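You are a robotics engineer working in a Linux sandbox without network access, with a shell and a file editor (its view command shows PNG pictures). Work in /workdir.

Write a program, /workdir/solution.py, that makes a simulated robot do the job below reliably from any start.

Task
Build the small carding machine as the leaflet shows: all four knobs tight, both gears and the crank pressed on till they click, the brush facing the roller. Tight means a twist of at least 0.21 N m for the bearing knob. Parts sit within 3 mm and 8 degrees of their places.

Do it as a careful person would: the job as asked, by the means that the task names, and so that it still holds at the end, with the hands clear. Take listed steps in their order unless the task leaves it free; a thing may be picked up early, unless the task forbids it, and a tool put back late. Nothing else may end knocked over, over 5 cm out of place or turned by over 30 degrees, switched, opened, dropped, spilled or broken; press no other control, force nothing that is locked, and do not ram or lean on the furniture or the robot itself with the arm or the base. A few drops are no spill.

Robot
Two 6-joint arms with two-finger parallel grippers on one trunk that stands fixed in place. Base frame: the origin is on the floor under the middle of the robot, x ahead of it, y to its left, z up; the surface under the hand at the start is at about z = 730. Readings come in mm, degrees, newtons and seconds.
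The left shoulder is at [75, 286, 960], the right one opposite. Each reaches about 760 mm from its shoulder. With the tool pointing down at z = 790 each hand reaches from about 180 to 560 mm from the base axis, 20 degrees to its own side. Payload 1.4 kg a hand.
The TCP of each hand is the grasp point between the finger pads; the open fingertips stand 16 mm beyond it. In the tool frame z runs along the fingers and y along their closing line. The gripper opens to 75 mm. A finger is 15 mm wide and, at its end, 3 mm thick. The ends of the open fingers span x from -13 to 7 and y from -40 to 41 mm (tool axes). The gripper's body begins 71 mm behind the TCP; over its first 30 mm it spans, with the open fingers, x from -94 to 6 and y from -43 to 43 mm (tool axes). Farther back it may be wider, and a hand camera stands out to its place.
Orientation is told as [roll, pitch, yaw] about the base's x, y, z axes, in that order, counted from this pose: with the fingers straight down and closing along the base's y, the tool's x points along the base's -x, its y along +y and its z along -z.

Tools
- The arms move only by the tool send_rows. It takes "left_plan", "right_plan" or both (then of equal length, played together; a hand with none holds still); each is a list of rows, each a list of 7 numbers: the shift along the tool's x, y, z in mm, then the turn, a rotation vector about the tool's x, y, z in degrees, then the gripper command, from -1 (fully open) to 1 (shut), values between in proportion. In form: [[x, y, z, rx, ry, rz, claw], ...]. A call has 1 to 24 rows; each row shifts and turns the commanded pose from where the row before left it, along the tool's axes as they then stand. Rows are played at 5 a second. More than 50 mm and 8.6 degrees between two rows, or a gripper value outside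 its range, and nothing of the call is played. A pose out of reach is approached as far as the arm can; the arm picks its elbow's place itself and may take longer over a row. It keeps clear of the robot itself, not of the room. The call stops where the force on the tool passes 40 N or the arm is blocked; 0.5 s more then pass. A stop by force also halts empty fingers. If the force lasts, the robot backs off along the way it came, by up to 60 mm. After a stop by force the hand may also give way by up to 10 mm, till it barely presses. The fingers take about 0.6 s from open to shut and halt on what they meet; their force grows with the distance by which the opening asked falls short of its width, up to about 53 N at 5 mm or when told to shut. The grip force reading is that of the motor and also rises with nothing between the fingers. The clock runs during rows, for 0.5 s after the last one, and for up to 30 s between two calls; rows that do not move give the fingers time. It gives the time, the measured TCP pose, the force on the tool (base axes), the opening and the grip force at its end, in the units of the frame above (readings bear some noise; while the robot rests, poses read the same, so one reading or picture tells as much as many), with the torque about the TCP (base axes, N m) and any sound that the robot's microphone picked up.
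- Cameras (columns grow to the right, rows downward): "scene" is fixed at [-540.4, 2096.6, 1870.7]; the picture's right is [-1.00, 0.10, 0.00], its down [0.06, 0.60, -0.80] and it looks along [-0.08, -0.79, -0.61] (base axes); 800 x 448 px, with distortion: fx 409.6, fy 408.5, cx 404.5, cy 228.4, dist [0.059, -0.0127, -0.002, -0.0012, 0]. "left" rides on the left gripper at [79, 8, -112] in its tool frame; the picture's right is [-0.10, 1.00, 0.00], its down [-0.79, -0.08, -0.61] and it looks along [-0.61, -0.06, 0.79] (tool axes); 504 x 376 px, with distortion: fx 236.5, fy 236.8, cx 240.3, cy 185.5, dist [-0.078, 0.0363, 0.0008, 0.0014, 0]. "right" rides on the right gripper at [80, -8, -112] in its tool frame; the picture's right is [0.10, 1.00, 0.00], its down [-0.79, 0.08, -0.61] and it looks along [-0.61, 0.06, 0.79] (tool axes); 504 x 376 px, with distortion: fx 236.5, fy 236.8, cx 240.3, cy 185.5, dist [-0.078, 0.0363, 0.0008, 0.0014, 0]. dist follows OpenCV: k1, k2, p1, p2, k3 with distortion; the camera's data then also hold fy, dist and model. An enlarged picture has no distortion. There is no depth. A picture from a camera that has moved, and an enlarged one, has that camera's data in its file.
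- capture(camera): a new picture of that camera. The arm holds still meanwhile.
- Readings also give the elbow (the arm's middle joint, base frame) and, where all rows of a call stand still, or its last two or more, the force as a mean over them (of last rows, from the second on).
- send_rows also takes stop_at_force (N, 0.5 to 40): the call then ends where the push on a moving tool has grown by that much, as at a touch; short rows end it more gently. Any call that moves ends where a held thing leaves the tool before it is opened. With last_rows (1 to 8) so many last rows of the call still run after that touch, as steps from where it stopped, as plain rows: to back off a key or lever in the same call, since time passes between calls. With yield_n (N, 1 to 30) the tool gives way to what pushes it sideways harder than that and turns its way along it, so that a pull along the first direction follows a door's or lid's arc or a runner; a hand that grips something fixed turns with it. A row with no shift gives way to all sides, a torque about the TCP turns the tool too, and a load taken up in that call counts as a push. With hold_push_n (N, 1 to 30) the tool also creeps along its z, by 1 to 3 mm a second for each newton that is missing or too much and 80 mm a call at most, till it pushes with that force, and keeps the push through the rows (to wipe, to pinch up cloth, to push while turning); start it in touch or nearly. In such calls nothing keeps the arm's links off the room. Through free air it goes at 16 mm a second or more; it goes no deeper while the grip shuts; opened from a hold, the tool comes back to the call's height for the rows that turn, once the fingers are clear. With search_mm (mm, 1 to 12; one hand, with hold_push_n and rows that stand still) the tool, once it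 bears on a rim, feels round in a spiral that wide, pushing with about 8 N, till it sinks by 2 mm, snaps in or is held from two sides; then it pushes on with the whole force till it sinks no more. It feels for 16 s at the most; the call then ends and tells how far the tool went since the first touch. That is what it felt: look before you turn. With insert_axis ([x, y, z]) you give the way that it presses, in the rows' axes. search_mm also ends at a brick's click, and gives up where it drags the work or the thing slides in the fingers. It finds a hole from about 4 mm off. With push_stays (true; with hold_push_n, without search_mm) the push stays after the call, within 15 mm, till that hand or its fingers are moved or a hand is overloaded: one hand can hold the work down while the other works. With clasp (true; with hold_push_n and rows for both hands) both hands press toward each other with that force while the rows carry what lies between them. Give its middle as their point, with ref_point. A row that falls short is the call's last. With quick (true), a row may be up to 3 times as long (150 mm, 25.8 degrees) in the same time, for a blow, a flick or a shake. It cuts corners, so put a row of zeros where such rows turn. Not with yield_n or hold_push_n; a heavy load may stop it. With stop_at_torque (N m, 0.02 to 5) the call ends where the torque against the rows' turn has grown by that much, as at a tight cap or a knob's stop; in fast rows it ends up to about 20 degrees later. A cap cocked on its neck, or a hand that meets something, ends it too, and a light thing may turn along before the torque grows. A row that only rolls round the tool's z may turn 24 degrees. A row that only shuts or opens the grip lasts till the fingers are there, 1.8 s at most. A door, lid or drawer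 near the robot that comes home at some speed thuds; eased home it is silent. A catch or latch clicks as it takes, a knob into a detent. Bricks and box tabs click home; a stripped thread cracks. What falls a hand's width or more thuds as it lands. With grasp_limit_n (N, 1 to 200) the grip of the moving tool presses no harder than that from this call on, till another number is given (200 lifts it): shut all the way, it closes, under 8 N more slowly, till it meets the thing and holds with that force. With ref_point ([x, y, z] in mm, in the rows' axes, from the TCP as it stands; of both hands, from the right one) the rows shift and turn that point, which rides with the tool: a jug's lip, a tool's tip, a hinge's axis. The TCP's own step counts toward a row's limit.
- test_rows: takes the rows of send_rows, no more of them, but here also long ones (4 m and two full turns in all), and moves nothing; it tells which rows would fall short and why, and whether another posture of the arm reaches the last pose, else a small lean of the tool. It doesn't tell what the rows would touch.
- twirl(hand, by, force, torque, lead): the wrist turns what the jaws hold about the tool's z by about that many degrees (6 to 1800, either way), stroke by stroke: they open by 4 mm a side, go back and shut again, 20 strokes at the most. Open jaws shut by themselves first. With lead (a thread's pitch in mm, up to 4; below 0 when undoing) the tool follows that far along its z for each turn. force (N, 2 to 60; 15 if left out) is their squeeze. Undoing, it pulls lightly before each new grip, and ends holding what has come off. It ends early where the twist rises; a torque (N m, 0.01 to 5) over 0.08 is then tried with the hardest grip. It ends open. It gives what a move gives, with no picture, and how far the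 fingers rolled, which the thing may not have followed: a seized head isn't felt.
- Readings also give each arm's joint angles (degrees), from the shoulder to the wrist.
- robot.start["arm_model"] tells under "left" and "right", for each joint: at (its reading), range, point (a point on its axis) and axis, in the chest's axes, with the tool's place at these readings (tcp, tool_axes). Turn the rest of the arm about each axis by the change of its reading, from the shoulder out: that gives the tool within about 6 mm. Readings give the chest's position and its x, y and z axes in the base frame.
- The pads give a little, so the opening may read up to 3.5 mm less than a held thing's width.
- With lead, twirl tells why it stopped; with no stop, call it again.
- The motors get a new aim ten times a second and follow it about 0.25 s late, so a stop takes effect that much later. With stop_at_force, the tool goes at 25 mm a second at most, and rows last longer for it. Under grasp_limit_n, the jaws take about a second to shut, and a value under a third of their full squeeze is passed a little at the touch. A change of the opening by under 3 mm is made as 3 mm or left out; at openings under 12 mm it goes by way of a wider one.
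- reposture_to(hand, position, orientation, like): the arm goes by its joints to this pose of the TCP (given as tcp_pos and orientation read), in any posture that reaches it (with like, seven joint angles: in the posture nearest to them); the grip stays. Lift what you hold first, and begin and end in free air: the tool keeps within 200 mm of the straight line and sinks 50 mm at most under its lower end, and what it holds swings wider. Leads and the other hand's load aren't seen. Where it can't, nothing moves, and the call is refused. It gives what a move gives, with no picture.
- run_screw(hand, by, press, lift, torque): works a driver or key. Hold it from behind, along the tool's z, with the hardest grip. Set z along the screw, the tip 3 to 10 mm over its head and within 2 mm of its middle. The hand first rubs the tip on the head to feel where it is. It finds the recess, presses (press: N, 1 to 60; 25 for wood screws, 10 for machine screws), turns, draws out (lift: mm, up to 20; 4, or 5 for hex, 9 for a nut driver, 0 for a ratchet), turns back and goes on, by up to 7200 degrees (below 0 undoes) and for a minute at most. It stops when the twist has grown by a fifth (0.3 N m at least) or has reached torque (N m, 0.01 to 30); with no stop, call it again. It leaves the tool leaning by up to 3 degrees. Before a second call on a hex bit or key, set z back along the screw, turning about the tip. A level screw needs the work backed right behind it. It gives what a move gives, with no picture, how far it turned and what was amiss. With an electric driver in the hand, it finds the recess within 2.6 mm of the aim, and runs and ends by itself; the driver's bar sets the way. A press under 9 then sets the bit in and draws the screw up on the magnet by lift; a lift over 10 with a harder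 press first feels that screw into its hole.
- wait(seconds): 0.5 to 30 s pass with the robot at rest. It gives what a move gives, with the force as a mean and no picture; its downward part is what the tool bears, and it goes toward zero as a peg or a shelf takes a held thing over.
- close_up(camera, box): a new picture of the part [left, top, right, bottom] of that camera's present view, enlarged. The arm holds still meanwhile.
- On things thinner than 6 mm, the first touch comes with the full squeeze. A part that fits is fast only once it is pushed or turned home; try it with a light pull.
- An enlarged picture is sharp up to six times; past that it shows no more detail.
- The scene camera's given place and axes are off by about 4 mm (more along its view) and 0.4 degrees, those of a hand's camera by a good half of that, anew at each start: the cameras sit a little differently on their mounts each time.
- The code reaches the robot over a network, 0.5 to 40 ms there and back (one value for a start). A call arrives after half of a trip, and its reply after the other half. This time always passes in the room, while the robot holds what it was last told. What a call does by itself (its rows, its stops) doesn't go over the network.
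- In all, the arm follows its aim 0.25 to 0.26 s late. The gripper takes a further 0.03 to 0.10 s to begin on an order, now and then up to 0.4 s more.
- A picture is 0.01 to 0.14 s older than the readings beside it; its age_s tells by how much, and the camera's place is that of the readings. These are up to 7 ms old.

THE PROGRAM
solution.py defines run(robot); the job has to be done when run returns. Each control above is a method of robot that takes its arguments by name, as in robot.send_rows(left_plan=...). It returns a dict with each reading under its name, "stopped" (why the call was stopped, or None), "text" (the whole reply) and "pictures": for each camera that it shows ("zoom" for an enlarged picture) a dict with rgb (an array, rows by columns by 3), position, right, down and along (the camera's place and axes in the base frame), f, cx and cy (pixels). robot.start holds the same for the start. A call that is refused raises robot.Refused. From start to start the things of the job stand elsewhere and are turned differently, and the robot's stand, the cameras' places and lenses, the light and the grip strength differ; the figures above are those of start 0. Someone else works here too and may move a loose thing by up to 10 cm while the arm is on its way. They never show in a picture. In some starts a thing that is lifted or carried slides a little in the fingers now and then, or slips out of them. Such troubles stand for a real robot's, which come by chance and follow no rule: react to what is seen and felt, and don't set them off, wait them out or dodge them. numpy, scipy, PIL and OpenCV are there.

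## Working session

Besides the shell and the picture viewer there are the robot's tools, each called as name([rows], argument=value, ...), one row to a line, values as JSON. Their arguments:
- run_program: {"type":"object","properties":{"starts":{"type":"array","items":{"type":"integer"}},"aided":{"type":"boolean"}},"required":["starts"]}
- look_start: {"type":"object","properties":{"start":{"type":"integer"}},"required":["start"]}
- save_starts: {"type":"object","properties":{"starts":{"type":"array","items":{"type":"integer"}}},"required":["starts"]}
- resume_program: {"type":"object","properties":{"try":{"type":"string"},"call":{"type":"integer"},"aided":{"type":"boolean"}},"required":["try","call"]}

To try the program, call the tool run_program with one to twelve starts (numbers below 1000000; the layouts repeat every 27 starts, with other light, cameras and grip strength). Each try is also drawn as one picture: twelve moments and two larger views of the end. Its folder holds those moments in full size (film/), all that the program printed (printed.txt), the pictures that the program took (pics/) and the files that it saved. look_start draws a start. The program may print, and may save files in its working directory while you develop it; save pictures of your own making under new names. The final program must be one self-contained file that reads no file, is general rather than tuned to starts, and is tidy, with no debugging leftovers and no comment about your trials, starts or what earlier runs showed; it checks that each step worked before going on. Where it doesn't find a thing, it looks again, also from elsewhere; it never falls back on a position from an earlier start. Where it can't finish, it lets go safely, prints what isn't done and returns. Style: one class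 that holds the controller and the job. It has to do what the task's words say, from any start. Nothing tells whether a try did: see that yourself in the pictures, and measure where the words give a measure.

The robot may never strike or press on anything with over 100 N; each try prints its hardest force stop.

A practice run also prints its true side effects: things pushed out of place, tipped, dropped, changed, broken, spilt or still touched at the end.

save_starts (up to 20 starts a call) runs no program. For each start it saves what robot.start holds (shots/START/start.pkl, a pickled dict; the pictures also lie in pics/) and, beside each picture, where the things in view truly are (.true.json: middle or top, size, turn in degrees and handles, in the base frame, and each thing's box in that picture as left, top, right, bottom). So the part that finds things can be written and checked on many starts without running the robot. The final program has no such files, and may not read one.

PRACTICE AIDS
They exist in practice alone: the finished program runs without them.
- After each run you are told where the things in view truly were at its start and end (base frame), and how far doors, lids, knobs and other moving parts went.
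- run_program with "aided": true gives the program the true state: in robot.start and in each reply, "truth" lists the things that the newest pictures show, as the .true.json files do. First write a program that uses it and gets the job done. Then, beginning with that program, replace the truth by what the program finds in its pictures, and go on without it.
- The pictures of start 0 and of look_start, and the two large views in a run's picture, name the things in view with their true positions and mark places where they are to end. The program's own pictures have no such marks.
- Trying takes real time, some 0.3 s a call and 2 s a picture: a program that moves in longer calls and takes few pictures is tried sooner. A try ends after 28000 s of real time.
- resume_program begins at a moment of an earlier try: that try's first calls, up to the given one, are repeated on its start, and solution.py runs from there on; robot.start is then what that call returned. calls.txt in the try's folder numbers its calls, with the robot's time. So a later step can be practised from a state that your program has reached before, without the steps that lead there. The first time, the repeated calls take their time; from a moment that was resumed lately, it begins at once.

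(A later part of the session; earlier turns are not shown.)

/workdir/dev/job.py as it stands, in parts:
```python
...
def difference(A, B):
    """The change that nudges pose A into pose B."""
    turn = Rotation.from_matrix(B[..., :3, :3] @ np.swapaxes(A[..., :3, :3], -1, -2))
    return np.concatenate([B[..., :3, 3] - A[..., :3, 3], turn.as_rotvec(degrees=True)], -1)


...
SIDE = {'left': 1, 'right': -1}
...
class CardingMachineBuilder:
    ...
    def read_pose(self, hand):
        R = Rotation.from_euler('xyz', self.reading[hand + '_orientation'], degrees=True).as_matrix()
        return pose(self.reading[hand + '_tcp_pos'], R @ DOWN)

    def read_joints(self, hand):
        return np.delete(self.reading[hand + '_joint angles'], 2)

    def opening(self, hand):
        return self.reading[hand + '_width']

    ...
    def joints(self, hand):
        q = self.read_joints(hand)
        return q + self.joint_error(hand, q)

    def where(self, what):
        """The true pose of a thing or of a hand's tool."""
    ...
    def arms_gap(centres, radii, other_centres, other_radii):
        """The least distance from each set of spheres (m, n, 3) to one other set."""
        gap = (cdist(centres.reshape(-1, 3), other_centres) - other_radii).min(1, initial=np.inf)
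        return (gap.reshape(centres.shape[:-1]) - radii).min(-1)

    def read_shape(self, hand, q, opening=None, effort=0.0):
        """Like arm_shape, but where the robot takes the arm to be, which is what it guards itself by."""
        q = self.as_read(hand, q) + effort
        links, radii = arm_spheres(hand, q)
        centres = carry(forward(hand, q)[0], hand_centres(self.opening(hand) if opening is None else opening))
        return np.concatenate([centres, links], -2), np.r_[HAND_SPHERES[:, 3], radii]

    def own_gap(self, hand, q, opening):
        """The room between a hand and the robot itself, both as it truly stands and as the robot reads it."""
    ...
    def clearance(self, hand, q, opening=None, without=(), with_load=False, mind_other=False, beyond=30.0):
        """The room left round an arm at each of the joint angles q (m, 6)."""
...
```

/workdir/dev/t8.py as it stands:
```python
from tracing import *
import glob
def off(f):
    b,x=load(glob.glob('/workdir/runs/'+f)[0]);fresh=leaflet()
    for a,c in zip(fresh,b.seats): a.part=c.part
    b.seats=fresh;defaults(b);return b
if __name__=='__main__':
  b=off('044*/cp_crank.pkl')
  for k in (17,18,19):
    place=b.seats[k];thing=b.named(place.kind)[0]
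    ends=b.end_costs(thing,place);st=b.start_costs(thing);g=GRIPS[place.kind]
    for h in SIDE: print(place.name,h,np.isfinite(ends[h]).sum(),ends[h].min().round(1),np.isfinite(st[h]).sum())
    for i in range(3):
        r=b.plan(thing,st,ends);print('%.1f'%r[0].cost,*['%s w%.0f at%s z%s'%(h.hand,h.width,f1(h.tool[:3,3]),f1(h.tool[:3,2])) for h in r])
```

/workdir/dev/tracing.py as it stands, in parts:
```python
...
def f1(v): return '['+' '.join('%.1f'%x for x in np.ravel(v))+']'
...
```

```bash
cd /workdir; grep -n "stud \[\|frame at\|drawn;\|> relocate\|plan\|TROUBLE" runs/059_start72/log.txt | cut -c1-190 | head -50; cat runs/059_start72/printed.txt | head -12 | cut -c1-200
```

```text
28:  20    26  > relocate chute
55:  50    99   stud [-40.0 -108.0 0.0] way [0.5 0.2 0.0] left at [-51.3 -108.0 92.1] z [0.9 0.0 -0.3] y [0.0 1.0 0.0]
62:  60   115   drawn; left [-1.1 -2.7 -0.8 -0.2 0.2 -0.4] effort [-2.0 -0.3 -0.7 -2.7 2.5 -0.5] F [-6.9 -1.5 0.3]
67:  68   126   frame at [-0.4 -0.1 0.1 0.0 -0.2 -0.0]
69:  68   126   stud [-40.0 -108.0 0.0] way [1.5 0.5 0.0] left at [-51.3 -108.0 92.1] z [0.9 0.0 -0.3] y [0.0 1.0 0.0]
76:  78   140   drawn; left [-0.5 -2.6 -0.7 -0.3 0.0 -0.5] effort [-2.0 -0.3 -0.7 -2.7 2.4 -0.5] F [-9.8 1.3 0.8]
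81:  86   151   frame at [-0.2 -0.1 0.1 0.0 -0.2 -0.0]
83:  86   151   stud [-40.0 -108.0 0.0] way [1.5 0.5 0.0] left at [-51.3 -108.0 92.1] z [0.9 0.0 -0.3] y [0.0 1.0 0.0]
90:  96   166   drawn; left [-0.1 -2.6 -0.5 -0.2 0.1 -0.5] effort [-2.0 -0.3 -0.7 -2.7 2.4 -0.5] F [-10.1 -0.1 0.9]
95: 104   176   frame at [-0.4 -0.1 0.0 0.0 -0.2 -0.1]
97: 104   176   stud [-40.0 -108.0 0.0] way [1.9 0.6 0.0] left at [-51.3 -108.0 92.1] z [0.9 0.0 -0.3] y [0.0 1.0 0.0]
104: 115   192   drawn; left [-0.2 -3.4 -0.8 -0.1 0.1 -0.5] effort [-2.0 -0.3 -0.7 -2.7 2.5 -0.5] F [-3.3 -4.0 0.4]
109: 123   202   frame at [-0.3 -0.1 0.0 0.0 -0.2 -0.1]
111: 123   202   stud [-40.0 -108.0 0.0] way [1.9 0.6 0.0] left at [-51.3 -108.0 92.1] z [0.9 0.0 -0.3] y [0.0 1.0 0.0]
118: 134   218   drawn; left [0.1 -2.9 -0.6 -0.2 -0.1 -1.0] effort [-2.0 -0.4 -0.7 -2.7 2.5 -0.5] F [-13.0 2.2 1.6]
123: 142   228   frame at [-0.3 -0.1 0.0 0.0 -0.3 -0.1]
125: 142   228   stud [-40.0 -108.0 0.0] way [2.0 0.6 0.0] left at [-51.3 -108.0 92.1] z [0.9 0.0 -0.3] y [0.0 1.0 0.0]
132: 153   243   drawn; left [-0.1 -2.6 -0.7 -0.1 0.2 -0.7] effort [-2.0 -0.4 -0.7 -2.7 2.5 -0.5] F [-8.4 -0.1 0.1]
137: 161   254   frame at [-0.2 -0.1 0.0 -0.0 -0.2 -0.0]
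144: 167   269    frame at [-0.1 -0.1 0.0 -0.0 -0.3 -0.0]
148: 167   269   stud [-40.0 -108.0 0.0] way [-0.1 -0.0 -0.0] left at [-51.3 -108.0 92.1] z [0.9 0.0 -0.3] y [0.0 1.0 0.0]
155: 179   284   drawn; left [2.3 5.5 1.2 0.1 -0.2 0.7] effort [2.0 0.4 0.7 2.7 -2.5 0.5] F [2.1 2.4 0.7]
160: 187   295   frame at [-0.1 -0.1 0.0 -0.0 -0.3 -0.0]
162: 187   295   stud [-40.0 -108.0 0.0] way [-0.1 -0.0 -0.0] left at [-51.3 -108.0 92.1] z [0.9 0.0 -0.3] y [0.0 1.0 0.0]
169: 197   309   drawn; left [2.2 5.3 0.4 0.2 0.0 0.8] effort [2.0 0.3 0.7 2.7 -2.5 0.5] F [9.5 -2.0 0.1]
174: 204   319   frame at [-0.1 -0.2 0.0 -0.0 -0.3 -0.0]
176: 204   319   stud [-40.0 -108.0 0.0] way [-0.0 -0.0 -0.0] left at [-51.3 -108.0 92.1] z [0.9 0.0 -0.3] y [0.0 1.0 0.0]
183: 216   334   drawn; left [2.5 5.4 1.1 0.2 -0.2 0.8] effort [2.0 0.4 0.7 2.7 -2.5 0.5] F [3.6 1.0 2.3]
188: 224   345   frame at [-0.1 -0.2 0.0 -0.0 -0.3 -0.0]
190: 224   345   stud [-40.0 -108.0 0.0] way [-0.1 -0.0 -0.0] left at [-51.3 -108.0 92.1] z [0.9 0.0 -0.3] y [0.0 1.0 0.0]
197: 234   360   drawn; left [2.5 5.4 0.4 0.1 -0.2 0.8] effort [2.0 0.3 0.7 2.7 -2.5 0.5] F [3.9 1.9 1.1]
202: 241   369   frame at [-0.1 -0.1 0.0 -0.0 -0.3 -0.0]
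204: 241   369   stud [-40.0 -108.0 0.0] way [-0.0 -0.0 -0.0] left at [-51.3 -108.0 92.1] z [0.9 0.0 -0.3] y [0.0 1.0 0.0]
211: 252   385   drawn; left [2.3 5.1 0.8 0.2 -0.2 0.8] effort [2.0 0.4 0.7 2.7 -2.5 0.5] F [3.9 0.4 0.2]
216: 259   394   frame at [-0.1 -0.2 0.0 -0.0 -0.3 -0.1]
218: 259   394   stud [-40.0 -108.0 0.0] way [-0.0 -0.0 -0.0] left at [-51.3 -108.0 92.1] z [0.9 0.0 -0.3] y [0.0 1.0 0.0]
225: 269   409   drawn; left [2.0 5.4 0.0 0.1 0.0 0.8] effort [2.0 0.3 0.7 2.7 -2.5 0.5] F [10.2 -2.4 -0.4]
230: 277   419   frame at [-0.1 -0.2 0.0 -0.0 -0.3 -0.0]
237: 283   434    frame at [-0.1 -0.1 0.0 -0.0 -0.3 -0.1]
241: 283   434   stud [-40.0 -108.0 0.0] way [-0.0 -0.0 -0.0] left at [-48.6 -104.9 95.7] z [0.7 -0.3 -0.6] y [0.3 0.9 0.0]
248: 294   449   drawn; left [3.0 4.8 1.1 0.2 -0.7 0.5] effort [1.9 0.4 0.8 4.6 -4.0 1.0] F [-2.1 4.5 0.8]
253: 302   459   frame at [-0.1 -0.2 0.0 -0.0 -0.3 -0.1]
255: 302   459   stud [-40.0 -108.0 0.0] way [0.0 0.0 0.0] left at [-48.6 -104.9 95.7] z [0.7 -0.3 -0.6] y [0.3 0.9 0.0]
262: 313   474   drawn; left [-2.0 -3.8 -1.1 -0.2 0.2 -0.6] effort [-1.9 -0.4 -0.8 -4.6 4.0 -1.0] F [-5.7 -1.5 0.8]
267: 321   484   frame at [-0.1 -0.3 0.1 -0.0 -0.4 -0.1]
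269: 321   484   stud [-40.0 -108.0 0.0] way [0.1 0.0 0.0] left at [-48.6 -104.9 95.7] z [0.7 -0.3 -0.6] y [0.3 0.9 0.0]
276: 332   499   drawn; left [-2.1 -3.3 -0.6 -0.2 0.2 -0.4] effort [-1.9 -0.4 -0.8 -4.6 4.0 -1.0] F [-13.5 4.1 1.6]
281: 340   509   frame at [-0.0 -0.3 0.0 -0.0 -0.4 -0.0]
283: 340   509   stud [-40.0 -108.0 0.0] way [-0.0 -0.0 -0.0] left at [-48.6 -104.9 95.7] z [0.7 -0.3 -0.6] y [0.3 0.9 0.0]
290: 351   524   drawn; left [3.0 5.2 0.8 0.3 -0.4 0.5] effort [1.9 0.4 0.8 4.6 -4.0 1.0] F [0.1 4.1 0.4]
feed chute: the place of the feed chute is out of reach
feed chute: the place of the feed chute is out of reach
feed chute: the place of the feed chute is out of reach
feed chute: the place of the feed chute is out of reach
feed chute: the place of the feed chute is out of reach
feed chute: the place of the feed chute is out of reach
Stopped: the feed chute could not be fitted.
Not done: feed chute, far block, near block, large roller, small roller, far cap, near cap, far left washer, near left washer, far right washer, near right washer, far left knob, far right knob, near 
```

```bash
cd /workdir; sed -n 27,62p runs/059_start66/log.txt | cut -c1-170; echo ...; sed -n 214,253p runs/059_start66/log.txt | cut -c1-170
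```

```text
  20    26  CHECKPOINT feed chute
  20    26  > relocate knob
  20    26   > inspect knob
  22    59    look#9 l cam [-3.9 2.0 0.3] | frame 0.92/132  | knob 0.79/86 [-0.5 0.4 0.2 0.7 0.1 0.0]
  24    62    look#10 l cam [1.8 -1.7 -2.2] | frame 0.96/102  | knob 0.74/93 [0.3 -0.3 -0.4 -0.3 0.1 -1.8]
  24    62    find knob True 0.76 [548.7 126.6 756.3] up [0.0 -0.0 1.0]
  24    62   > grasp knob
  25    65    fingers left 38 -> 38.0
  29    70    settle left 1 miss [-2.1 0.5 -0.5]
  30    70    look#11 l cam [0.1 -1.0 -0.5] | frame 0.94/116  | knob 0.80/73 [0.5 -0.5 -0.4 -0.8 0.1 -0.0]
  31    72    settle left 1 miss [0.7 -0.2 1.0]
  32    72    look#12 l cam [-0.4 -0.8 0.5] | frame 0.92/103  | knob 0.79/79 [0.1 -0.1 -0.2 0.0 0.1 -0.0]
  33    73    settle left 1 miss [0.3 -0.3 0.9]
  34    74    fingers left 0 -> 26.7
  35    75    drawn out knob lag 4.0
  36    75    look#13 l cam [-0.1 0.7 -1.1] | frame 0.94/87  | knob 0.84/64 [-0.1 0.4 -0.3 -1.5 0.4 0.2]
  36    75   > put_down knob
  39    79    look#14 l cam [-0.6 1.1 -0.8] | frame 0.96/77  | knob 0.90/62 [-0.1 0.1 -0.0 -0.3 -0.3 0.0]
  40    80    settle left 1 miss [1.2 1.3 1.5]
  41    82    > release knob bench
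  42    83     fingers left 38 -> 37.6
  43    84    > inspect knob
  46    86     look#15 l cam [0.1 0.6 0.2] | frame 0.97/43  | knob 0.82/82 [-0.3 -0.2 0.1 -0.8 0.4 0.0]
  48    90     look#16 l cam [1.1 0.4 -0.1] | frame 0.00/0  | knob 0.84/105 [-0.1 0.1 0.5 0.0 -0.3 -0.0]
  48    90     find knob True 0.83 [499.0 106.8 756.1] up [0.0 -0.0 1.0]
  48    90  > drag
  48    90   stud [-40.0 108.0 0.0] way [-33.2 -0.8 -0.0] right at [-50.6 104.1 92.1] z [0.9 0.3 -0.3] y [-0.3 0.9 0.0]
  49    94   fingers right 16 -> 16.5
  53   102   look#17 r cam [1.6 1.0 -2.2] | frame 0.96/174  | knob 0.78/51 [-0.8 0.2 0.2 -0.4 0.3 -0.1]
  54   103   settle right 1 miss [-0.8 -0.9 -5.0]
  55   103   look#18 r cam [-0.0 -0.5 -0.7] | frame 0.95/167  | knob 0.80/58 [-0.1 -0.3 0.2 -0.2 -0.2 -2.3]
  56   105   settle right 1 miss [-0.7 0.3 2.7]
  57   106   fingers right 0 -> 5.6
  58   108   drawn; left [-0.2 -5.0 -0.5 -0.8 0.1 -0.9] effort [2.1 0.3 0.6 2.4 -2.7 0.7] F [6.9 1.7 0.4]
  61   112   TROUBLE stopped in row 1 (right hand): the arm was blocked
  61   112   CHECKPOINT t1
...
 241   312  CHECKPOINT small roller
 241   312  offset short [-46.6 -47.1] entry 6 aside [281.5 290.2]
 241   312  offset short [-46.6 -47.1] entry 6 aside [281.5 290.2]
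 241   312  plan small roller 11.2 right at[0.0 -4.0 22.9] z[0.0 0.5 -0.9] left at[0.0 -10.6 -21.2] z[0.0 0.6 0.8]
 241   312  > grasp small roller
 242   316   fingers right 70 -> 70.3
 246   324   settle right 1 miss [-0.2 1.1 2.3]
 247   324   look#56 r cam [-3.0 0.9 2.6] | frame 0.46/72  | small roller 0.69/79 [-0.0 -0.1 0.1 0.0 -0.6 -0.6]
 250   327   settle right 3 miss [0.0 0.4 0.3]
 251   327   look#57 r cam [0.5 -2.5 0.9] | frame 0.42/43  | small roller 0.70/56 [0.0 -0.5 0.2 -0.0 -0.2 0.5]
 252   328   settle right 1 miss [0.0 0.1 0.2]
 253   330   fingers right 0 -> 60.1
 254   331   drawn out small roller lag 7.4
 255   331   look#58 r cam [-0.3 -0.1 -1.6] | frame 0.56/56  | small roller 0.63/49 [1.3 -0.2 0.3 0.0 1.1 0.5]
 255   331  plan small roller 10.2 right at[0.1 -4.3 23.0] z[0.0 0.5 -0.9] left at[0.0 -14.3 -19.2] z[0.0 0.5 0.9]
 255   331  > hand_over small roller
 260   346   TROUBLE stopped in row 2 (right hand): the arm was blocked
 260   346   CHECKPOINT t2
 260   346  > recover
 261   350   RESYNC right [2.8 3.6 -2.9 1.8 -0.9 0.6]
 261   350   > find_frame
 263   352    look#59 l cam [0.6 0.3 0.0] | frame 0.93/316  | small roller 0.00/0 [0.0 -0.0 0.0 0.0 0.0 0.0]
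 265   355    look#60 l cam [-0.5 -1.2 -0.4] | frame 0.93/279  | small roller 0.00/0 [0.0 -0.0 0.0 -0.0 0.0 0.0]
 265   355    frame at [-16.2 1.7 0.1 0.1 -0.1 6.4]
 265   355  real 645 {'close_up': 41, 'send_rows': 140}
 265   355  CHECKPOINT small roller again
 265   355  offset short [164.1 166.6] entry 6 aside [520.0 484.2]
 266   355  look#61 r cam [-0.4 1.5 -1.7] | frame 0.92/110  | small roller 0.67/41 [-0.3 0.2 -0.0 0.1 -0.2 -0.4]
 266   355  plan small roller 11.9 right at[0.0 -4.1 23.2] z[0.0 0.5 -0.9] left at[0.0 -6.1 -21.1] z[0.0 0.8 0.6]
 266   355  > hand_over small roller
 268   369   TROUBLE stopped in row 16 (right hand): the arm was blocked
 268   369   CHECKPOINT t3
 268   369  > recover
 269   373   RESYNC right [3.7 4.1 -2.4 1.5 -1.5 0.4]
 269   373   > find_frame
 271   375    look#62 l cam [0.5 1.1 -0.4] | frame 0.93/316  | small roller 0.00/0 [-0.0 -0.0 0.0 0.0 0.0 0.0]
 273   378    look#63 l cam [-0.4 -0.7 0.6] | frame 0.94/283  | small roller 0.00/0 [-0.0 -0.0 0.0 -0.0 0.0 0.0]
 273   378    frame at [-16.1 1.6 0.1 0.0 -0.2 6.4]
 273   378  real 692 {'close_up': 44, 'send_rows': 148}
 273   378  CHECKPOINT small roller again
```

```bash
cd /workdir/dev; export PYTHONPATH=/workdir/dev:$PYTHONPATH; cat /tmp/a1.py | head -40; python3 /tmp/a1.py 059_start66 57 62 | cut -c1-220;  python3 /tmp/a1.py 059_start66 255 268 | cut -c1-220; python3 /tmp/a1.py 059_start66 352 356 | cut -c1-220
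```

```text
from t8 import *
from t17 import loadp
import sys
P=loadp('/workdir/runs/%s/plays.pkl'%sys.argv[1]);a,b=int(sys.argv[2]),int(sys.argv[3])
for p in P:
    if a<=p['n']<=b:
        h=p['hand'];qa,room=backward(h,p['aims'][-1])
        print(p['n'],h,p['stack'][:4],'aim',f1(p['aims'][-1][:3,3]),'got',f1(difference(p['aims'][-1],p['pose'])),'q',f1(p['q']),'dq',f1(qa-p['q']),'sag',f1(p['sag']),'F',f1(p['F']),p['ok'])
57 right ['fingers', 'fingers', 'drag', 'f'] aim [457.1 232.4 881.9] got [-0.9 -0.4 1.7 0.2 0.0 -0.3] q [62.0 58.3 74.6 -28.4 131.5 18.6] dq [-0.1 0.3 -0.2 -0.2 -0.4 -0.3] sag [0.0 0.0 0.0 0.0 0.0 0.0] F [-1.3 -1.8 0.1] 
58 right ['trace', 'trace', 'haul', 'drag'] aim [395.7 244.2 866.0] got [26.4 -8.9 16.9 2.8 -2.5 -3.6] q [65.1 55.3 80.9 -31.4 133.3 20.1] dq [2.1 -0.1 1.0 3.2 -1.6 0.9] sag [0.0 0.0 0.0 0.0 0.0 0.0] F [6.9 1.7 0.4] True
59 right ['ease', 'drag', 'f', 'stage'] aim [422.1 235.3 882.9] got [2.9 -4.1 -0.2 -0.4 -0.2 -0.5] q [64.8 55.1 81.3 -31.6 133.7 19.8] dq [0.3 0.2 -0.5 0.2 -0.3 0.4] sag [0.0 0.0 0.0 0.0 0.0 0.0] F [-0.5 -2.2 2.5] True
61 right ['play', 'play', 'fingers', 'fingers'] aim [425.5 231.2 884.0] got [0.5 -0.4 0.0 0.0 -0.0 -0.0] q [64.7 55.0 81.4 -31.7 133.6 19.9] dq [0.1 -0.0 -0.1 0.1 0.1 0.1] sag [0.0 0.0 0.0 0.0 0.0 0.0] F [0.7 0.7 -0.3] N
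61 right ['fingers', 'fingers', 'drag', 'f'] aim [422.1 235.3 882.9] got [3.9 -4.5 1.1 -0.1 -0.2 -0.6] q [64.7 55.0 81.4 -31.7 133.6 19.9] dq [0.4 0.3 -0.6 0.3 -0.2 0.3] sag [0.0 0.0 0.0 0.0 0.0 0.0] F [0.7 0.7 -0.3] Non
62 right ['trace', 'trace', 'glide', 'go_to'] aim [384.6 230.2 881.4] got [1.0 -1.3 -6.1 -0.7 0.2 0.1] q [68.6 52.3 87.7 -32.8 137.1 22.2] dq [0.2 -0.6 -0.0 -0.1 0.2 0.2] sag [0.0 0.0 0.0 0.0 0.0 0.0] F [-1.2 -0.9 0.8] N
256 left ['trace', 'trace', 'glide', 'go_to'] aim [522.7 118.3 902.0] got [-1.7 -0.6 -4.0 0.4 0.7 0.2] q [12.8 40.7 72.0 50.0 50.5 -63.7] dq [-0.2 -0.4 -0.1 0.0 -0.3 -0.3] sag [-0.2 0.3 -0.7 0.5 -0.2 -0.4] F [-5.9 -0.5 -
257 left ['follow', 'follow', 'go_to', 'rest'] aim [279.9 323.9 1013.9] got [1.3 -0.6 -0.0 -0.2 -0.3 -0.2] q [-7.0 -16.7 110.5 68.8 87.9 -2.8] dq [-0.0 -0.1 0.1 0.2 0.3 0.2] sag [0.0 0.0 0.0 0.0 0.0 0.0] F [1.4 -0.3 -0.1
258 right ['trace', 'trace', 'glide', 'go_to'] aim [526.2 -134.8 851.4] got [-3.6 -2.5 -11.1 -1.1 1.3 -0.3] q [5.8 44.3 85.9 38.1 62.6 97.8] dq [-0.0 -0.9 -0.3 -0.2 -1.0 -0.1] sag [0.1 0.2 0.1 -0.1 0.1 0.2] F [-3.8 -0.6 
260 right ['follow', 'follow', 'go_to', 'travel'] aim [282.1 86.5 1048.2] got [-1.8 -6.6 -23.9 -4.0 3.4 -0.8] q [54.9 -6.8 129.0 -12.7 71.9 -19.3] dq [0.2 -0.9 -0.4 -3.7 -0.5 -0.7] sag [0.0 0.0 0.0 0.0 0.0 0.0] F [0.6 -0
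261 right ['follow', 'follow', 'go_to', 'rest'] aim [313.1 -323.0 1023.3] got [1.3 3.8 -5.2 1.9 -0.3 0.6] q [-4.3 -17.5 111.8 59.7 89.0 -4.0] dq [0.5 0.1 -1.3 1.4 2.2 0.2] sag [0.0 0.0 0.0 0.0 0.0 0.0] F [0.9 0.7 -0.3] T
262 left ['follow', 'follow', 'go_to', 'travel'] aim [343.2 192.6 1072.1] got [-0.2 -0.1 0.1 0.1 0.0 -0.3] q [10.8 -7.5 93.9 66.1 78.0 25.1] dq [-0.1 -0.1 0.1 -0.1 -0.0 0.2] sag [0.0 0.0 0.0 0.0 0.0 0.0] F [-0.9 -0.2 -1.
264 left ['follow', 'follow', 'go_to', 'travel'] aim [346.0 37.7 969.5] got [0.2 -0.4 1.6 -0.2 -0.0 -0.1] q [52.5 14.6 93.0 58.3 127.3 73.5] dq [0.1 0.1 0.2 -0.1 0.2 0.0] sag [0.0 0.0 0.0 0.0 0.0 0.0] F [2.9 -3.9 0.8] Tr
267 left ['follow', 'follow', 'go_to', 'rest'] aim [280.0 323.7 1014.4] got [1.4 -0.9 0.1 -0.2 -0.2 -0.2] q [-6.9 -16.9 110.6 68.7 88.0 -2.8] dq [-0.1 -0.1 0.0 0.2 0.2 0.1] sag [0.0 0.0 0.0 0.0 0.0 0.0] F [1.6 -0.4 0.7] 
268 right ['follow', 'follow', 'go_to', 'travel'] aim [352.8 81.5 1016.8] got [-1.7 -6.5 -12.3 -2.6 1.8 -0.7] q [53.9 2.8 120.6 -8.0 85.4 -39.2] dq [0.1 -0.3 0.1 -3.1 -0.6 -0.1] sag [0.0 0.0 0.0 0.0 0.0 0.0] F [0.1 0.0 -
352 left ['trace', 'trace', 'glide', 'settle'] aim [333.9 148.9 1023.3] got [1.2 -0.4 0.9 -0.3 0.2 -0.2] q [5.2 -14.5 122.5 44.9 57.6 83.1] dq [0.1 -0.4 0.4 -0.1 0.5 0.1] sag [0.2 -0.0 0.3 -0.0 0.5 0.3] F [2.7 -0.1 0.9] 
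353 left ['fingers', 'fingers', 'grasp', 'f'] aim [333.9 148.9 1023.3] got [1.3 -0.3 0.8 -0.3 0.2 -0.1] q [5.2 -14.4 122.5 44.9 57.6 83.1] dq [0.1 -0.5 0.4 -0.1 0.5 0.1] sag [0.2 -0.0 0.3 -0.0 0.5 0.3] F [0.1 0.0 -0.3] T
355 right ['play', 'play', 'fingers', 'fingers'] aim [297.2 111.3 1056.4] got [0.2 -0.2 0.1 0.0 0.0 0.0] q [67.0 1.0 112.2 -0.4 103.4 -27.3] dq [0.1 0.0 0.0 -0.0 0.1 0.0] sag [0.0 0.0 0.0 0.0 0.0 0.0] F [0.2 0.4 -0.2] No
355 right ['fingers', 'fingers', 'grasp', 'f'] aim [296.4 112.2 1058.1] got [1.0 -1.1 -1.6 -0.0 0.1 -0.3] q [67.0 1.0 112.2 -0.4 103.4 -27.3] dq [0.2 -0.0 -0.2 0.1 0.0 -0.2] sag [0.0 0.0 0.0 0.0 0.0 0.0] F [0.2 0.4 -0.2]
356 left ['follow', 'follow', 'go_to', 'rest'] aim [279.3 323.6 1062.4] got [3.6 -0.9 1.0 -0.5 -0.1 0.1] q [-7.1 -13.6 96.6 79.5 87.7 -2.5] dq [0.1 -0.7 0.8 0.1 0.5 -0.1] sag [0.0 0.0 0.0 0.0 0.0 0.0] F [0.5 0.0 0.6] Tru
```

```bash
cd /workdir; ls runs/059_start66 | head -30; sed -n '59,63p;258,261p;268,269p;354,356p' runs/059_start66/calls.txt | cut -c1-400
```

```text
calls.txt
cp_far_block.pkl
cp_far_cap.pkl
cp_far_cap_again.pkl
cp_far_left_knob.pkl
cp_far_left_washer.pkl
cp_far_right_knob.pkl
cp_far_right_knob_again.pkl
cp_far_right_washer.pkl
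cp_feed_chute.pkl
cp_feed_chute_again.pkl
cp_large_roller.pkl
cp_last.pkl
cp_near_block.pkl
cp_near_cap.pkl
cp_near_left_knob.pkl
cp_near_left_washer.pkl
cp_near_right_knob.pkl
cp_near_right_knob_again.pkl
cp_near_right_washer.pkl
cp_small_roller.pkl
cp_small_roller_again.pkl
cp_t1.pkl
cp_t10.pkl
cp_t11.pkl
cp_t12.pkl
cp_t13.pkl
cp_t14.pkl
cp_t2.pkl
cp_t3.pkl
59 109.2 s send_rows
60 110.4 s send_rows
61 111.6 s send_rows
62 113.4 s send_rows
63 115.7 s send_rows
258 339.2 s send_rows
259 344.5 s send_rows
260 345.9 s send_rows
261 349.6 s send_rows
268 368.6 s send_rows
269 372.6 s send_rows
354 480.2 s send_rows
355 481.4 s send_rows
356 487.1 s send_rows
```

```bash
cd /workdir; grep -c "blocked" runs/05[5-9]_*/log.txt | grep -v ":0"; sed -n 1,200p dev/tracing.py | head -150
```

```text
runs/055_start46/log.txt:6
runs/059_start66/log.txt:4
"""dev-only tracing subclass"""
from dbg import *
import traceback
def f1(v): return '['+' '.join('%.1f'%x for x in np.ravel(v))+']'
class Counter:
    def __init__(s,r): s.r=r;s.n=0;s.spent={};s.t0=time.time();s.start=r.start;s.Refused=r.Refused
    def __getattr__(s,k):
        f=getattr(s.r,k)
        def g(**kw):
            s.n+=1;t=time.time();r=f(**kw);s.spent[k]=s.spent.get(k,0)+time.time()-t
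            odd={a:v for a,v in r.items() if k!='close_up' and not a.startswith(('left','right','chest','stop')) and a not in ('stopped','text','time_s','pictures','truth','head pan, tilt')}
            lines=[l for l in r.get('text','').split('\n') if l and not l.startswith(('left','right','chest','time_s'))] if k!='close_up' else []
            if odd:
                with open('log.txt','a') as out: print('%4d       ODD'%s.n,k,odd,file=out)
            return r
        return g
class Traced(CardingMachineBuilder):
    depth=0;pics=True;npic=0
    def log(s,*a):
        with open('log.txt','a') as f: print('%4d %5.0f'%(s.robot.n,s.reading['time_s']),' '*s.depth+' '.join(str(x) for x in a),file=f)
    def absorb(s,views):
        c0={v.hand:s.camera(v.hand) for v in views};l0=[t.local for t in s.things]
        super().absorb(views)
        show=[(t,l) for t,l in zip(s.things,l0) if isinstance(t.parent,str) or t is s.focus or t is s.frame]
        s.npic+=1
        s.log('look#%d'%s.npic,''.join(v.hand[0] for v in views),'cam',*[f1(difference(c0[h],s.camera(h))[:3]) for h in c0],*['| %s %.2f/%.0f %s'%(t.kind,t.support,t.mass,f1(difference(l,t.local)) if t is not s.frame else '') for t,l in show])
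        if s.pics:
            os.makedirs('o',exist_ok=True);ims=[overlay(s,v) for v in views]
            cv2.imwrite('o/%03d.jpg'%s.npic,np.hstack(ims))
    focus=None
    def knob_height(s,*a):
        r=super().knob_height(*a);s.log('height %.2f'%r);return r
    def best_stroke(s,*a):
        r=super().best_stroke(*a);s.log('stroke',r[0],r[2],f1(r[1][0,:3,2]));return r
    def play(s,hand,aims,opening=None,again=True,**o):
        a0=s.arms[hand].aim;q0=s.read_joints(hand);r=None
        try: r=super().play(hand,aims,opening,again,**o)
        finally:
            st=[];f=sys._getframe(1)
            while f and len(st)<7: st.append(f.f_code.co_name);f=f.f_back
            ld=s.arms[hand].load
            with open('plays.pkl','ab') as out: pickle.dump(dict(n=s.robot.n,hand=hand,aims=np.array([a0,*aims]),q0=q0,q=s.read_joints(hand),pose=s.read_pose(hand),ok=r,opening=opening,o=o,sag=s.arms[hand].sag,F=s.reading[hand+'_ft_force'],load=ld.kind if ld else None,stack=st,t=s.reading['time_s'],width=s.opening(hand)),out)
        if not again: s.log('REPLAYED',hand)
        if not r: s.log('STOP',hand,(s.reading['stopped'] or '')[11:80],'F',f1(s.reading['left_ft_force']),f1(s.reading['right_ft_force']),'' if s.reading['stopped'] else [l for l in s.reading['text'].split('\n') if 'reach' in l] if not r else '','q',f1(s.read_joints(hand)))
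        return r
    def settle(s,hand,goal,spots,tol,way=Z,lead=()):
        n=s.robot.n;super().settle(hand,goal,spots,tol,way,lead);s.log('settle',hand,s.robot.n-n,'miss',f1(carry(s.where(hand),spots)-carry(goal,spots)))
    def stir(s,hand,goal,way,radius,p,f):
        a=difference(goal,s.where(hand));super().stir(hand,goal,way,radius,p,f);s.log('stir',radius,f1(a),'->',f1(difference(goal,s.where(hand))))
    def plan(s,thing,starts,ends):
        r=super().plan(thing,starts,ends);s.log('plan',thing.kind,'%.1f'%r[0].cost if r else 'NONE',*['%s at%s z%s'%(h.hand,f1(h.tool[:3,3]),f1(h.tool[:3,2])) for h in r]);return r
    def fingers(s,hand,o):
        super().fingers(hand,o);s.log('fingers',hand,'%.0f'%o,'->',s.opening(hand))
    def offset(s,thing,place):
        r=super().offset(thing,place)
        if sys._getframe(1).f_code.co_name not in ("way_out","tell","screw","knob_height","review","press"): s.log('offset short',f1(r[0]),'entry',place.entry,'aside',f1(r[1]))
        return r
    def find(s,thing,views,near=None):
        r=super().find(thing,views,near);s.log('find',thing.kind,r,'%.2f'%thing.support,f1(carry(thing.local,[thing.model.centre])+[540,-30,739]),'up',f1(thing.local[:3,2]));return r
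    def truth(s,hand,thing,words,at=None,size=25):
        c=carry(s.where(thing),[thing.model.centre]);c0=c if at is None else np.array([at])
        sv=s.robot.r.close_up;got={}
        def cu(**k): got['r']=sv(**k);return got['r']
        s.robot.close_up=cu;s.snap(hand,c0+size*CUBE,20);del s.robot.close_up
        s.log('names',[t['name'] for t in got['r'].get('truth',[])])
        for t in got['r'].get('truth',[]):
            if any(w in t['name'] for w in words): s.log('TRUTH',{k:v for k,v in t.items() if k!='box'})
        s.log('BELIEF',f1(c),'frame',f1(s.where(s.frame)[:3,3]))
    def send(s,runs,**o):
        r=super().send(runs,**o)
        if len(runs)>1: s.log('both',r,*['%s step %s z%s'%(h,f1([length(d[:,:3]).max(),length(d[:,3:]).max()]),f1(a[0,:3,2])) for h,a in runs.items() for d in [difference(a[:-1],a[1:])]],[l for l in s.reading['text'].split('\n') if 'reach' in l])
        return r
    def follow(s,hand,stops,pace):
        e=forward(hand,s.as_read(hand,stops[-1]))[0];r=super().follow(hand,stops,pace);m=difference(e,s.read_pose(hand))
        if length(m*[1,1,1,4,4,4])>9: s.log('RESYNC',hand,f1(m))
        return r
    def best_guise(s,thing,trial,views):
        s.trials=[trial];r=super().best_guise(thing,trial,views)
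        if len(s.trials)>1: s.log('guises',thing.kind,*['%s%.1f(%.1f)'%('*'*(t is r),t.evidence,s.notch_evidence(thing,t.pose,views)) for t in s.trials])
        s.trials=[];return r
    def try_pose(s,*a):
        r=super().try_pose(*a)
        if sys._getframe(2).f_code.co_name=='review' or sys._getframe(1).f_code.co_name=='review': s.log('trial ev %.1f sup %.2f par %.2f'%(r.evidence,r.support,r.parallax),'at',f1(difference(a[1],r.pose)))
        s.trials=getattr(s,'trials',[])[-4:]+[r];return r
    def draw_out(s,thing,way):
        h=thing.parent;g=shifted(s.where(h),way);super().draw_out(thing,way);s.log('drawn out',thing.kind,'lag %.1f'%((g-s.where(h))[:3,3]@unit(way)))
    def mistrust(s,hand):
        s.log('mistrust',hand);super().mistrust(hand)
    def stud_grip(s,stud,way):
        r=super().stud_grip(stud,way);s.log('stud',f1(stud),'way',f1(way),r[0],'at',f1(r[1][:3,3]),'z',f1(r[1][:3,2]),'y',f1(r[1][:3,1]));return r
    def trace(s,hand,tools,efforts=0.0,**o):
        r=super().trace(hand,tools,efforts,**o)
        if sys._getframe(1).f_code.co_name=='haul': s.log('drawn; left',f1(difference(s.where(hand),tools[-1])),'effort',f1(np.atleast_2d(efforts)[-1]),'F',f1(s.reading[hand+'_ft_force']))
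        return r
    def fit_part(s,place):
        s.checkpoint(place.name if not hasattr(place,'tried') else place.name+' again');place.tried=1;return super().fit_part(place)
    def checkpoint(s,name):
        s.log('real %.0f'%(time.time()-s.robot.t0),{k:round(v) for k,v in s.robot.spent.items()});s.log('CHECKPOINT',name);save(s,'cp_%s.pkl'%name.replace(' ','_'),n=s.robot.n)
def wrap(name):
    def f(s,*a,**k):
        d=[x.name if hasattr(x,'name') else x.kind if hasattr(x,'kind') else x for x in a if isinstance(x,str) or hasattr(x,'kind')]
        for x in a:
            if hasattr(x,'slot'): s.focus=x
        s.log('>',name,*d);s.depth+=1
        try:
            r=getattr(CardingMachineBuilder,name)(s,*a,**k)
            if name=='find_frame': s.log('frame at',f1(difference(FRAME_HOME,s.frame.local)))
            return r
        except Trouble as e:
            if not getattr(e,'told',0): s.log('TROUBLE',e);e.told=1;s.troubles=getattr(s,'troubles',0)+1;save(s,'cp_t%d.pkl'%s.troubles,n=s.robot.n);s.log('CHECKPOINT t%d'%s.troubles)
            raise
        finally: s.depth-=1
    setattr(Traced,name,f)
for n in 'find_frame check clear_away move_frame mount put_down inspect survey grasp hand_over engage release review screw press drag recover relocate'.split():
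    if hasattr(CardingMachineBuilder,n): wrap(n)
def defaults(b):
    b.__dict__.setdefault('whim',np.zeros(3))
    for t in b.things: t.__dict__.setdefault('margin',0.0);t.__dict__.setdefault('parallax',0.0)
def begin(robot,cp=None):
    r=Counter(robot)
    if not cp: return Traced(r)
    b,x=load(cp,r,Traced);r.n=x.n;b.depth=0
    fresh=leaflet()
    for a,c in zip(fresh,b.seats): a.part=c.part
    b.seats=fresh;b.clicked=False;defaults(b)
    return b
```

```bash
cd /workdir/dev; export PYTHONPATH=/workdir/dev:$PYTHONPATH; grep -n "blocked" ../runs/055_start46/log.txt | cut -c1-160; cat > /tmp/b1.py <<'EOF'
from t8 import *
from t17 import loadp
import sys,glob
for cp in ('cp_t1','cp_t2','cp_t3','cp_t4'):
    b=off('059_start66/%s.pkl'%cp)
    for h in SIDE:
        q=b.read_joints(h); print(cp,h,'read',f1(q),'true-read',f1(b.joints(h)-q),'tcp',f1(b.read_pose(h)[:3,3]),'diff',f1(difference(b.read_pose(h),b.where(h))))
    h='right';q=b.joints(h)[None]
    print('  own',b.own_gap(h,q,b.opening(h)),'clear',b.clearance(h,q,with_load=True,mind_other=True,beyond=100))
    A=b.read_shape('right',b.joints('right'));B=b.read_shape('left',b.joints('left'))
    print('  seeming',b.arms_gap(A[0][None],A[1],*B))
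    print('  ',b.reading['stopped']); print(b.reading['text'][:600])
EOF
python3 /tmp/b1.py; grep -n "TRUNK" src/c_kit.py
```

```text
912:1261  1955   TROUBLE stopped in row 6 (right hand): the arm was blocked (hand on something outside)
929:1287  2002   TROUBLE stopped in row 6 (right hand): the arm was blocked (hand on something outside)
946:1314  2048   TROUBLE stopped in row 6 (right hand): the arm was blocked (hand on something outside)
963:1340  2094   TROUBLE stopped in row 6 (right hand): the arm was blocked (hand on something outside)
980:1366  2140   TROUBLE stopped in row 6 (right hand): the arm was blocked (hand on something outside)
997:1395  2187   TROUBLE stopped in row 6 (right hand): the arm was blocked (hand on something outside)
cp_t1 left read [-6.9 -16.2 110.4 68.9 88.0 -2.9] true-read [1.5 -0.6 0.9 1.6 0.4 -2.5] tcp [281.3 323.4 1012.4] diff [-11.9 -4.6 -0.3 0.8 1.3 -4.7]
cp_t1 right read [64.7 55.0 81.4 -31.7 133.6 19.9] true-read [-1.6 0.5 0.8 9.9 -2.4 -1.3] tcp [426.0 230.8 884.0] diff [12.7 -34.6 -47.2 -11.0 5.3 0.0]
  own [46.] clear [-2.]
  seeming [56.94]
   stopped in row 1 (right hand): the arm was blocked; the commanded pose is now the measured one
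time_s: 111.6
left_tcp_pos: [281.3, 323.4, 1012.4]
left_orientation: [-1.1, -16.9, 3.8]
left_ft_force: [0.5, 0.1, -0.2]
left_mean force: [0.08, -0.12, -0.07]
left_moment: [0.02, -0.01, -0.01]
left_width: 37.6
left_finger_force: 0.1
left_joint angles: [-6.9, -16.2, 0.0, 110.4, 68.9, 88.0, -2.9]
left_elbow: [7.1, 293.9, 1214.1]
right_tcp_pos: [426.0, 230.8, 884.0]
right_orientation: [42.3, -75.7, -23.1]
right_ft_force: [0.7, 0.7, -0.3]
right_mean force: [0.05, -0.22, 0.0]
right_moment: [-0.03, 0.03, -0.03]
right_width: 15.8
right_finger_force: 0.1
right_joint angles: [64.7, 55.0, 0.0, 81.4, -31.
cp_t2 left read [-6.9 -16.7 110.6 68.8 87.9 -2.7] true-read [1.5 -0.3 0.9 1.6 0.4 -2.6] tcp [281.3 322.9 1013.7] diff [-12.1 -4.7 -0.1 0.7 1.2 -4.8]
cp_t2 right read [54.9 -6.8 129.0 -12.7 71.9 -19.3] true-read [-1.7 0.3 0.8 9.9 -2.5 -1.5] tcp [280.3 79.9 1024.3] diff [-1.9 -31.4 -42.4 -8.7 5.7 0.1]
  own [46.] clear [46.]
  seeming [171.46]
   stopped in row 2 (right hand): the arm was blocked; the commanded pose is now the measured one
time_s: 345.9
left_tcp_pos: [281.3, 322.9, 1013.7]
left_orientation: [-1.3, -17.4, 4.0]
left_ft_force: [-0.2, -0.5, -0.3]
left_moment: [-0.02, 0.02, -0.02]
left_width: 64.0
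left_finger_force: 0.1
left_joint angles: [-6.9, -16.7, 0.0, 110.6, 68.8, 87.9, -2.7]
left_elbow: [4.8, 293.0, 1213.0]
right_tcp_pos: [280.3, 79.9, 1024.3]
right_orientation: [-34.0, -67.5, 110.2]
right_ft_force: [0.6, -0.1, -0.8]
right_moment: [0.01, -0.03, -0.02]
right_width: 60.1
right_finger_force: 51.1
right_joint angles: [54.9, -6.8, 0.0, 129.0, -12.7, 71.9, -19.3]
right_elbow: [54.1, -309.0, 1222.0]
right joints allo
cp_t3 left read [-6.9 -16.8 110.6 68.7 88.0 -2.8] true-read [1.5 -0.1 0.8 1.6 0.4 -2.6] tcp [281.4 323.0 1014.4] diff [-12.2 -5.7 0.4 0.7 1.2 -4.9]
cp_t3 right read [53.9 2.8 120.6 -8.0 85.4 -39.2] true-read [-1.7 0.0 1.0 9.8 -2.5 -1.5] tcp [351.1 75.0 1004.5] diff [-2.9 -35.0 -43.6 -8.7 6.4 0.1]
  own [46.] clear [46.]
  seeming [171.92]
   stopped in row 16 (right hand): the arm was blocked; the commanded pose is now the measured one
time_s: 368.6
left_tcp_pos: [281.4, 323.0, 1014.4]
left_orientation: [-1.1, -17.7, 4.0]
left_ft_force: [-0.5, -0.7, 0.2]
left_moment: [0.01, 0.02, 0.05]
left_width: 64.0
left_finger_force: 0.0
left_joint angles: [-6.9, -16.8, 0.0, 110.6, 68.7, 88.0, -2.8]
left_elbow: [4.0, 293.2, 1213.0]
right_tcp_pos: [351.1, 75.0, 1004.5]
right_orientation: [-51.9, -46.3, 119.5]
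right_ft_force: [0.1, 0.0, -1.2]
right_moment: [0.01, 0.01, 0.02]
right_width: 53.5
right_finger_force: 50.3
right_joint angles: [53.9, 2.8, 0.0, 120.6, -8.0, 85.4, -39.2]
right_elbow: [78.8, -273.0, 1224.0]
right joints allow a turn
cp_t4 left read [5.2 -14.4 122.5 44.9 57.6 83.1] true-read [1.6 0.0 0.8 1.8 0.7 -2.6] tcp [335.2 148.8 1024.0] diff [-18.6 -6.8 -3.3 1.5 -0.1 -4.3]
cp_t4 right read [67.0 1.0 112.2 -0.4 103.4 -27.3] true-read [-1.7 -0.3 1.1 10.1 -2.8 -1.3] tcp [297.4 111.1 1056.5] diff [5.2 -35.2 -44.6 -10.4 4.9 0.2]
  own [46.] clear [3.]
  seeming [9.47]
   stopped in row 1 (right hand): the arm was blocked; the commanded pose is now the measured one
time_s: 481.4
left_tcp_pos: [335.2, 148.8, 1024.0]
left_orientation: [-34.0, 24.8, 62.3]
left_ft_force: [0.2, 0.8, -0.2]
left_mean force: [-0.01, 0.01, 0.27]
left_moment: [0.02, 0.0, -0.01]
left_width: 17.5
left_finger_force: 51.3
left_joint angles: [5.2, -14.4, 0.0, 122.5, 44.9, 57.6, 83.1]
left_elbow: [14.1, 304.1, 1215.9]
right_tcp_pos: [297.4, 111.1, 1056.5]
right_orientation: [-53.1, -51.0, 112.2]
right_ft_force: [0.2, 0.4, -0.2]
right_mean force: [-0.07, -0.1, -0.03]
right_moment: [0.01, -0.01, -0.01]
right_width: 28.1
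right_finger_force: 0.1
right_joint angles: [67.0, 1.0, 0.0, 112.2, -
125:TRUNK = make_model([rod('black', 2, (0, 0), 75, (0, 1800)), box('black', (-300, 173), (-440, 440), (794, 862)),
```

```bash
cd /workdir; sed -n '607,720p' runs/059_start66/log.txt | grep -v "CHECKPOINT\|real \|fingers" | sed -E 's/ cam (\[[^]]*\] ?)+//; s/  +\|/ |/g' | cut -c1-150
```

```text
 693   976  offset short [-99.4] entry 13 aside [149.0]
 693   976  offset short [-99.6] entry 13 aside [496.4]
 693   976  offset short [-100.0] entry 13 aside [513.5]
 693   976  > inspect knob
 696   981   look#141 l| frame 0.00/0 | knob 0.79/74 [-0.0 -0.1 0.0 0.2 0.0 1.2]
 698   985   look#142 l| frame 0.00/0 | knob 0.79/95 [0.0 -0.1 -0.0 -0.0 -0.1 0.2]
 698   985   find knob True 0.80 [433.2 289.1 755.9] up [-0.0 0.0 1.0]
 698   985  offset short [-99.6] entry 13 aside [495.8]
 698   985  offset short [-99.6] entry 13 aside [495.8]
 698   985  plan knob 1.6 left at[4.5 2.6 33.1] z[-0.6 -0.3 -0.8]
 698   985  > grasp knob
 703   997   settle left 1 miss [-1.3 -0.8 -0.3]
 704   997   look#143 l| frame 0.93/28 | knob 0.88/84 [0.2 -0.4 -0.5 -0.6 -0.3 0.1]
 707  1000   settle left 3 miss [-0.4 0.4 -0.2]
 708  1000   look#144 l| frame 0.95/39 | knob 0.68/91 [0.1 0.0 0.1 -0.1 -0.5 0.3]
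 709  1001   settle left 1 miss [0.2 0.2 -0.4]
 711  1003   drawn out knob lag 2.3
 712  1003   look#145 l| frame 0.93/54 | knob 0.68/70 [0.1 -0.1 -0.1 -0.3 -0.7 0.2]
 712  1003  plan knob 0.9 left at[4.0 2.0 32.7] z[-0.6 -0.3 -0.8]
 712  1003  > engage knob far right knob
 719  1017   look#146 lr| frame 0.78/256 | knob 0.92/79 [0.1 0.1 0.0 0.0 1.4 -0.1]
 722  1020   settle left 3 miss [1.3 0.1 -0.0]
 724  1020   look#147 lr| frame 0.78/281 | knob 0.87/82 [0.0 0.0 -0.1 -0.1 0.9 0.0]
 727  1023   settle left 3 miss [-0.7 0.3 -0.0]
 729  1029   stir 1.5 [-0.6 -0.7 -2.3 -0.1 -0.4 -0.1] -> [0.4 0.4 -1.3 -0.1 -0.4 0.4]
 732  1030   look#148 lr| frame 0.75/293 | knob 0.89/77 [-0.0 -0.0 0.1 0.0 -0.1 -0.0]
 732  1030   offset short [9.0] entry 13 aside [0.9]
 734  1036  stir 1.2 [0.2 -0.3 5.1 -0.4 -0.6 0.3] -> [-0.2 -0.6 2.8 -0.1 -0.4 0.4]
 734  1036  > release knob frame
 736  1038  > review knob far right knob
 738  1038   look#149 lr| frame 0.69/311 | knob 0.89/77 [0.0 0.0 0.0 0.0 0.0 0.0]
 738  1038   trial ev 30.0 sup 0.90 par 1.00 at [0.2 -0.0 -1.0 -0.7 0.3 -0.0]
 738  1038   trial ev 29.8 sup 0.90 par 1.00 at [0.3 -0.6 5.8 -0.7 -0.0 0.0]
 738  1038   offset short [5.9] entry 13 aside [0.7]
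 738  1038  > screw knob far right knob
 738  1038   stroke right 120 [0.0 0.8 -0.6]
 742  1047   RESYNC right [8.6 -3.0 37.0 1.8 -5.6 -0.5]
 744  1049   mistrust right
 744  1049   look#150 r| frame 0.09/82 | knob 0.22/74 [0.0 0.0 0.0 0.0 0.0 0.0]
 744  1049   TROUBLE the far right knob is not seen on its stud
 744  1049  > recover
 745  1052   > find_frame
 747  1054    look#151 l| frame 0.93/287 | knob 0.90/7 [-0.1 -0.1 -0.5 0.1 -0.1 0.0]
 750  1059    mistrust right
 750  1059    look#152 r| frame 0.23/305 | knob 0.18/42 [0.0 0.0 0.0 0.0 0.0 0.0]
 750  1059    frame at [-16.2 1.9 0.1 0.0 -0.1 6.3]
 750  1059  offset short [-99.5] entry 13 aside [148.3]
 750  1059  offset short [5.3] entry 13 aside [0.1]
 750  1059  > inspect knob
 752  1068   look#153 r| frame 0.85/159 | knob 0.85/91 [0.0 0.0 0.9 -0.2 0.8 -0.0]
 753  1071   RESYNC right [-2.1 -2.9 -14.4 -1.8 1.1 -0.1]
 754  1071   look#154 r| frame 0.79/87 | knob 0.86/108 [-0.1 -0.1 -0.1 -0.1 0.1 0.0]
 754  1071   find knob True 0.84 [671.1 -146.7 861.7] up [0.0 0.0 1.0]
 754  1071  offset short [6.0] entry 13 aside [0.3]
 754  1071  offset short [6.0] entry 13 aside [0.3]
 754  1071  offset short [6.0] entry 13 aside [0.3]
 754  1071  > screw knob far right knob
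 754  1071   stroke right 120 [0.0 0.9 -0.5]
 758  1082   RESYNC right [-0.6 2.3 10.0 0.5 -1.0 -0.2]
 760  1083   mistrust right
 760  1083   look#155 r| frame 0.74/27 | knob 0.79/92 [0.3 -0.1 -0.0 0.0 -0.1 0.0]
 760  1083   height 5.96
 762  1086   settle right 2 miss [-0.8 -1.1 -0.9]
 763  1086   mistrust right
 763  1086   look#156 r| frame 0.64/66 | knob 0.75/97 [0.2 -0.1 -0.0 0.4 -0.1 0.0]
 763  1086   height 5.95
 766  1091   TROUBLE the right hand is held back
 766  1091  > recover
 767  1092   > find_frame
 769  1094    look#157 l| frame 0.94/292 | knob 0.83/21 [-0.0 -0.1 -0.0 0.1 -0.1 -0.0]
 772  1101    RESYNC right [2.0 -0.9 16.3 0.9 -2.5 -0.2]
 773  1101    mistrust right
 773  1101    look#158 r| frame 0.14/313 | knob 0.27/44 [0.0 0.0 0.0 0.0 0.0 0.0]
 773  1101    frame at [-16.2 2.1 0.1 0.0 -0.1 6.3]
 773  1101  offset short [-99.5] entry 13 aside [148.3]
 773  1101  offset short [5.9] entry 13 aside [0.2]
 773  1101  offset short [5.9] entry 13 aside [0.2]
 773  1101  offset short [5.9] entry 13 aside [0.2]
 773  1101  offset short [5.9] entry 13 aside [0.2]
 773  1101  > screw knob far right knob
 773  1101   stroke right 120 [0.0 0.9 -0.5]
 778  1114   mistrust right
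 778  1114   look#159 r| frame 0.61/71 | knob 0.76/93 [0.3 -0.1 0.1 0.5 -0.2 -0.0]
 778  1114   height 6.04
 779  1117   settle right 1 miss [-0.0 0.1 3.6]
 780  1117   mistrust right
 780  1117   look#160 r| frame 0.64/87 | knob 0.83/96 [0.0 0.1 -0.4 -0.3 0.0 0.0]
 780  1117   height 5.68
 784  1122   settle right 4 miss [-1.9 -0.1 0.4]
 790  1126   settle right 6 miss [-0.0 0.9 -1.4]
 793  1134   mistrust right
 793  1134   look#161 r| frame 0.11/202 | knob 0.30/74 [0.0 0.0 0.0 0.0 0.0 0.0]
 793  1134   TROUBLE the far right knob is not seen on its stud
 793  1134  > recover
 795  1141   > find_frame
 797  1143    look#162 l| frame 0.36/288 | knob 0.34/31 [-0.0 -0.0 -0.2 0.0 -0.0 0.0]
 799  1147    look#163 r| frame 0.37/331 | knob 0.30/42 [0.0 -0.0 0.3 -0.0 0.0 0.0]
 799  1147    frame at [-9.8 1.2 0.1 0.0 -0.1 8.2]
```

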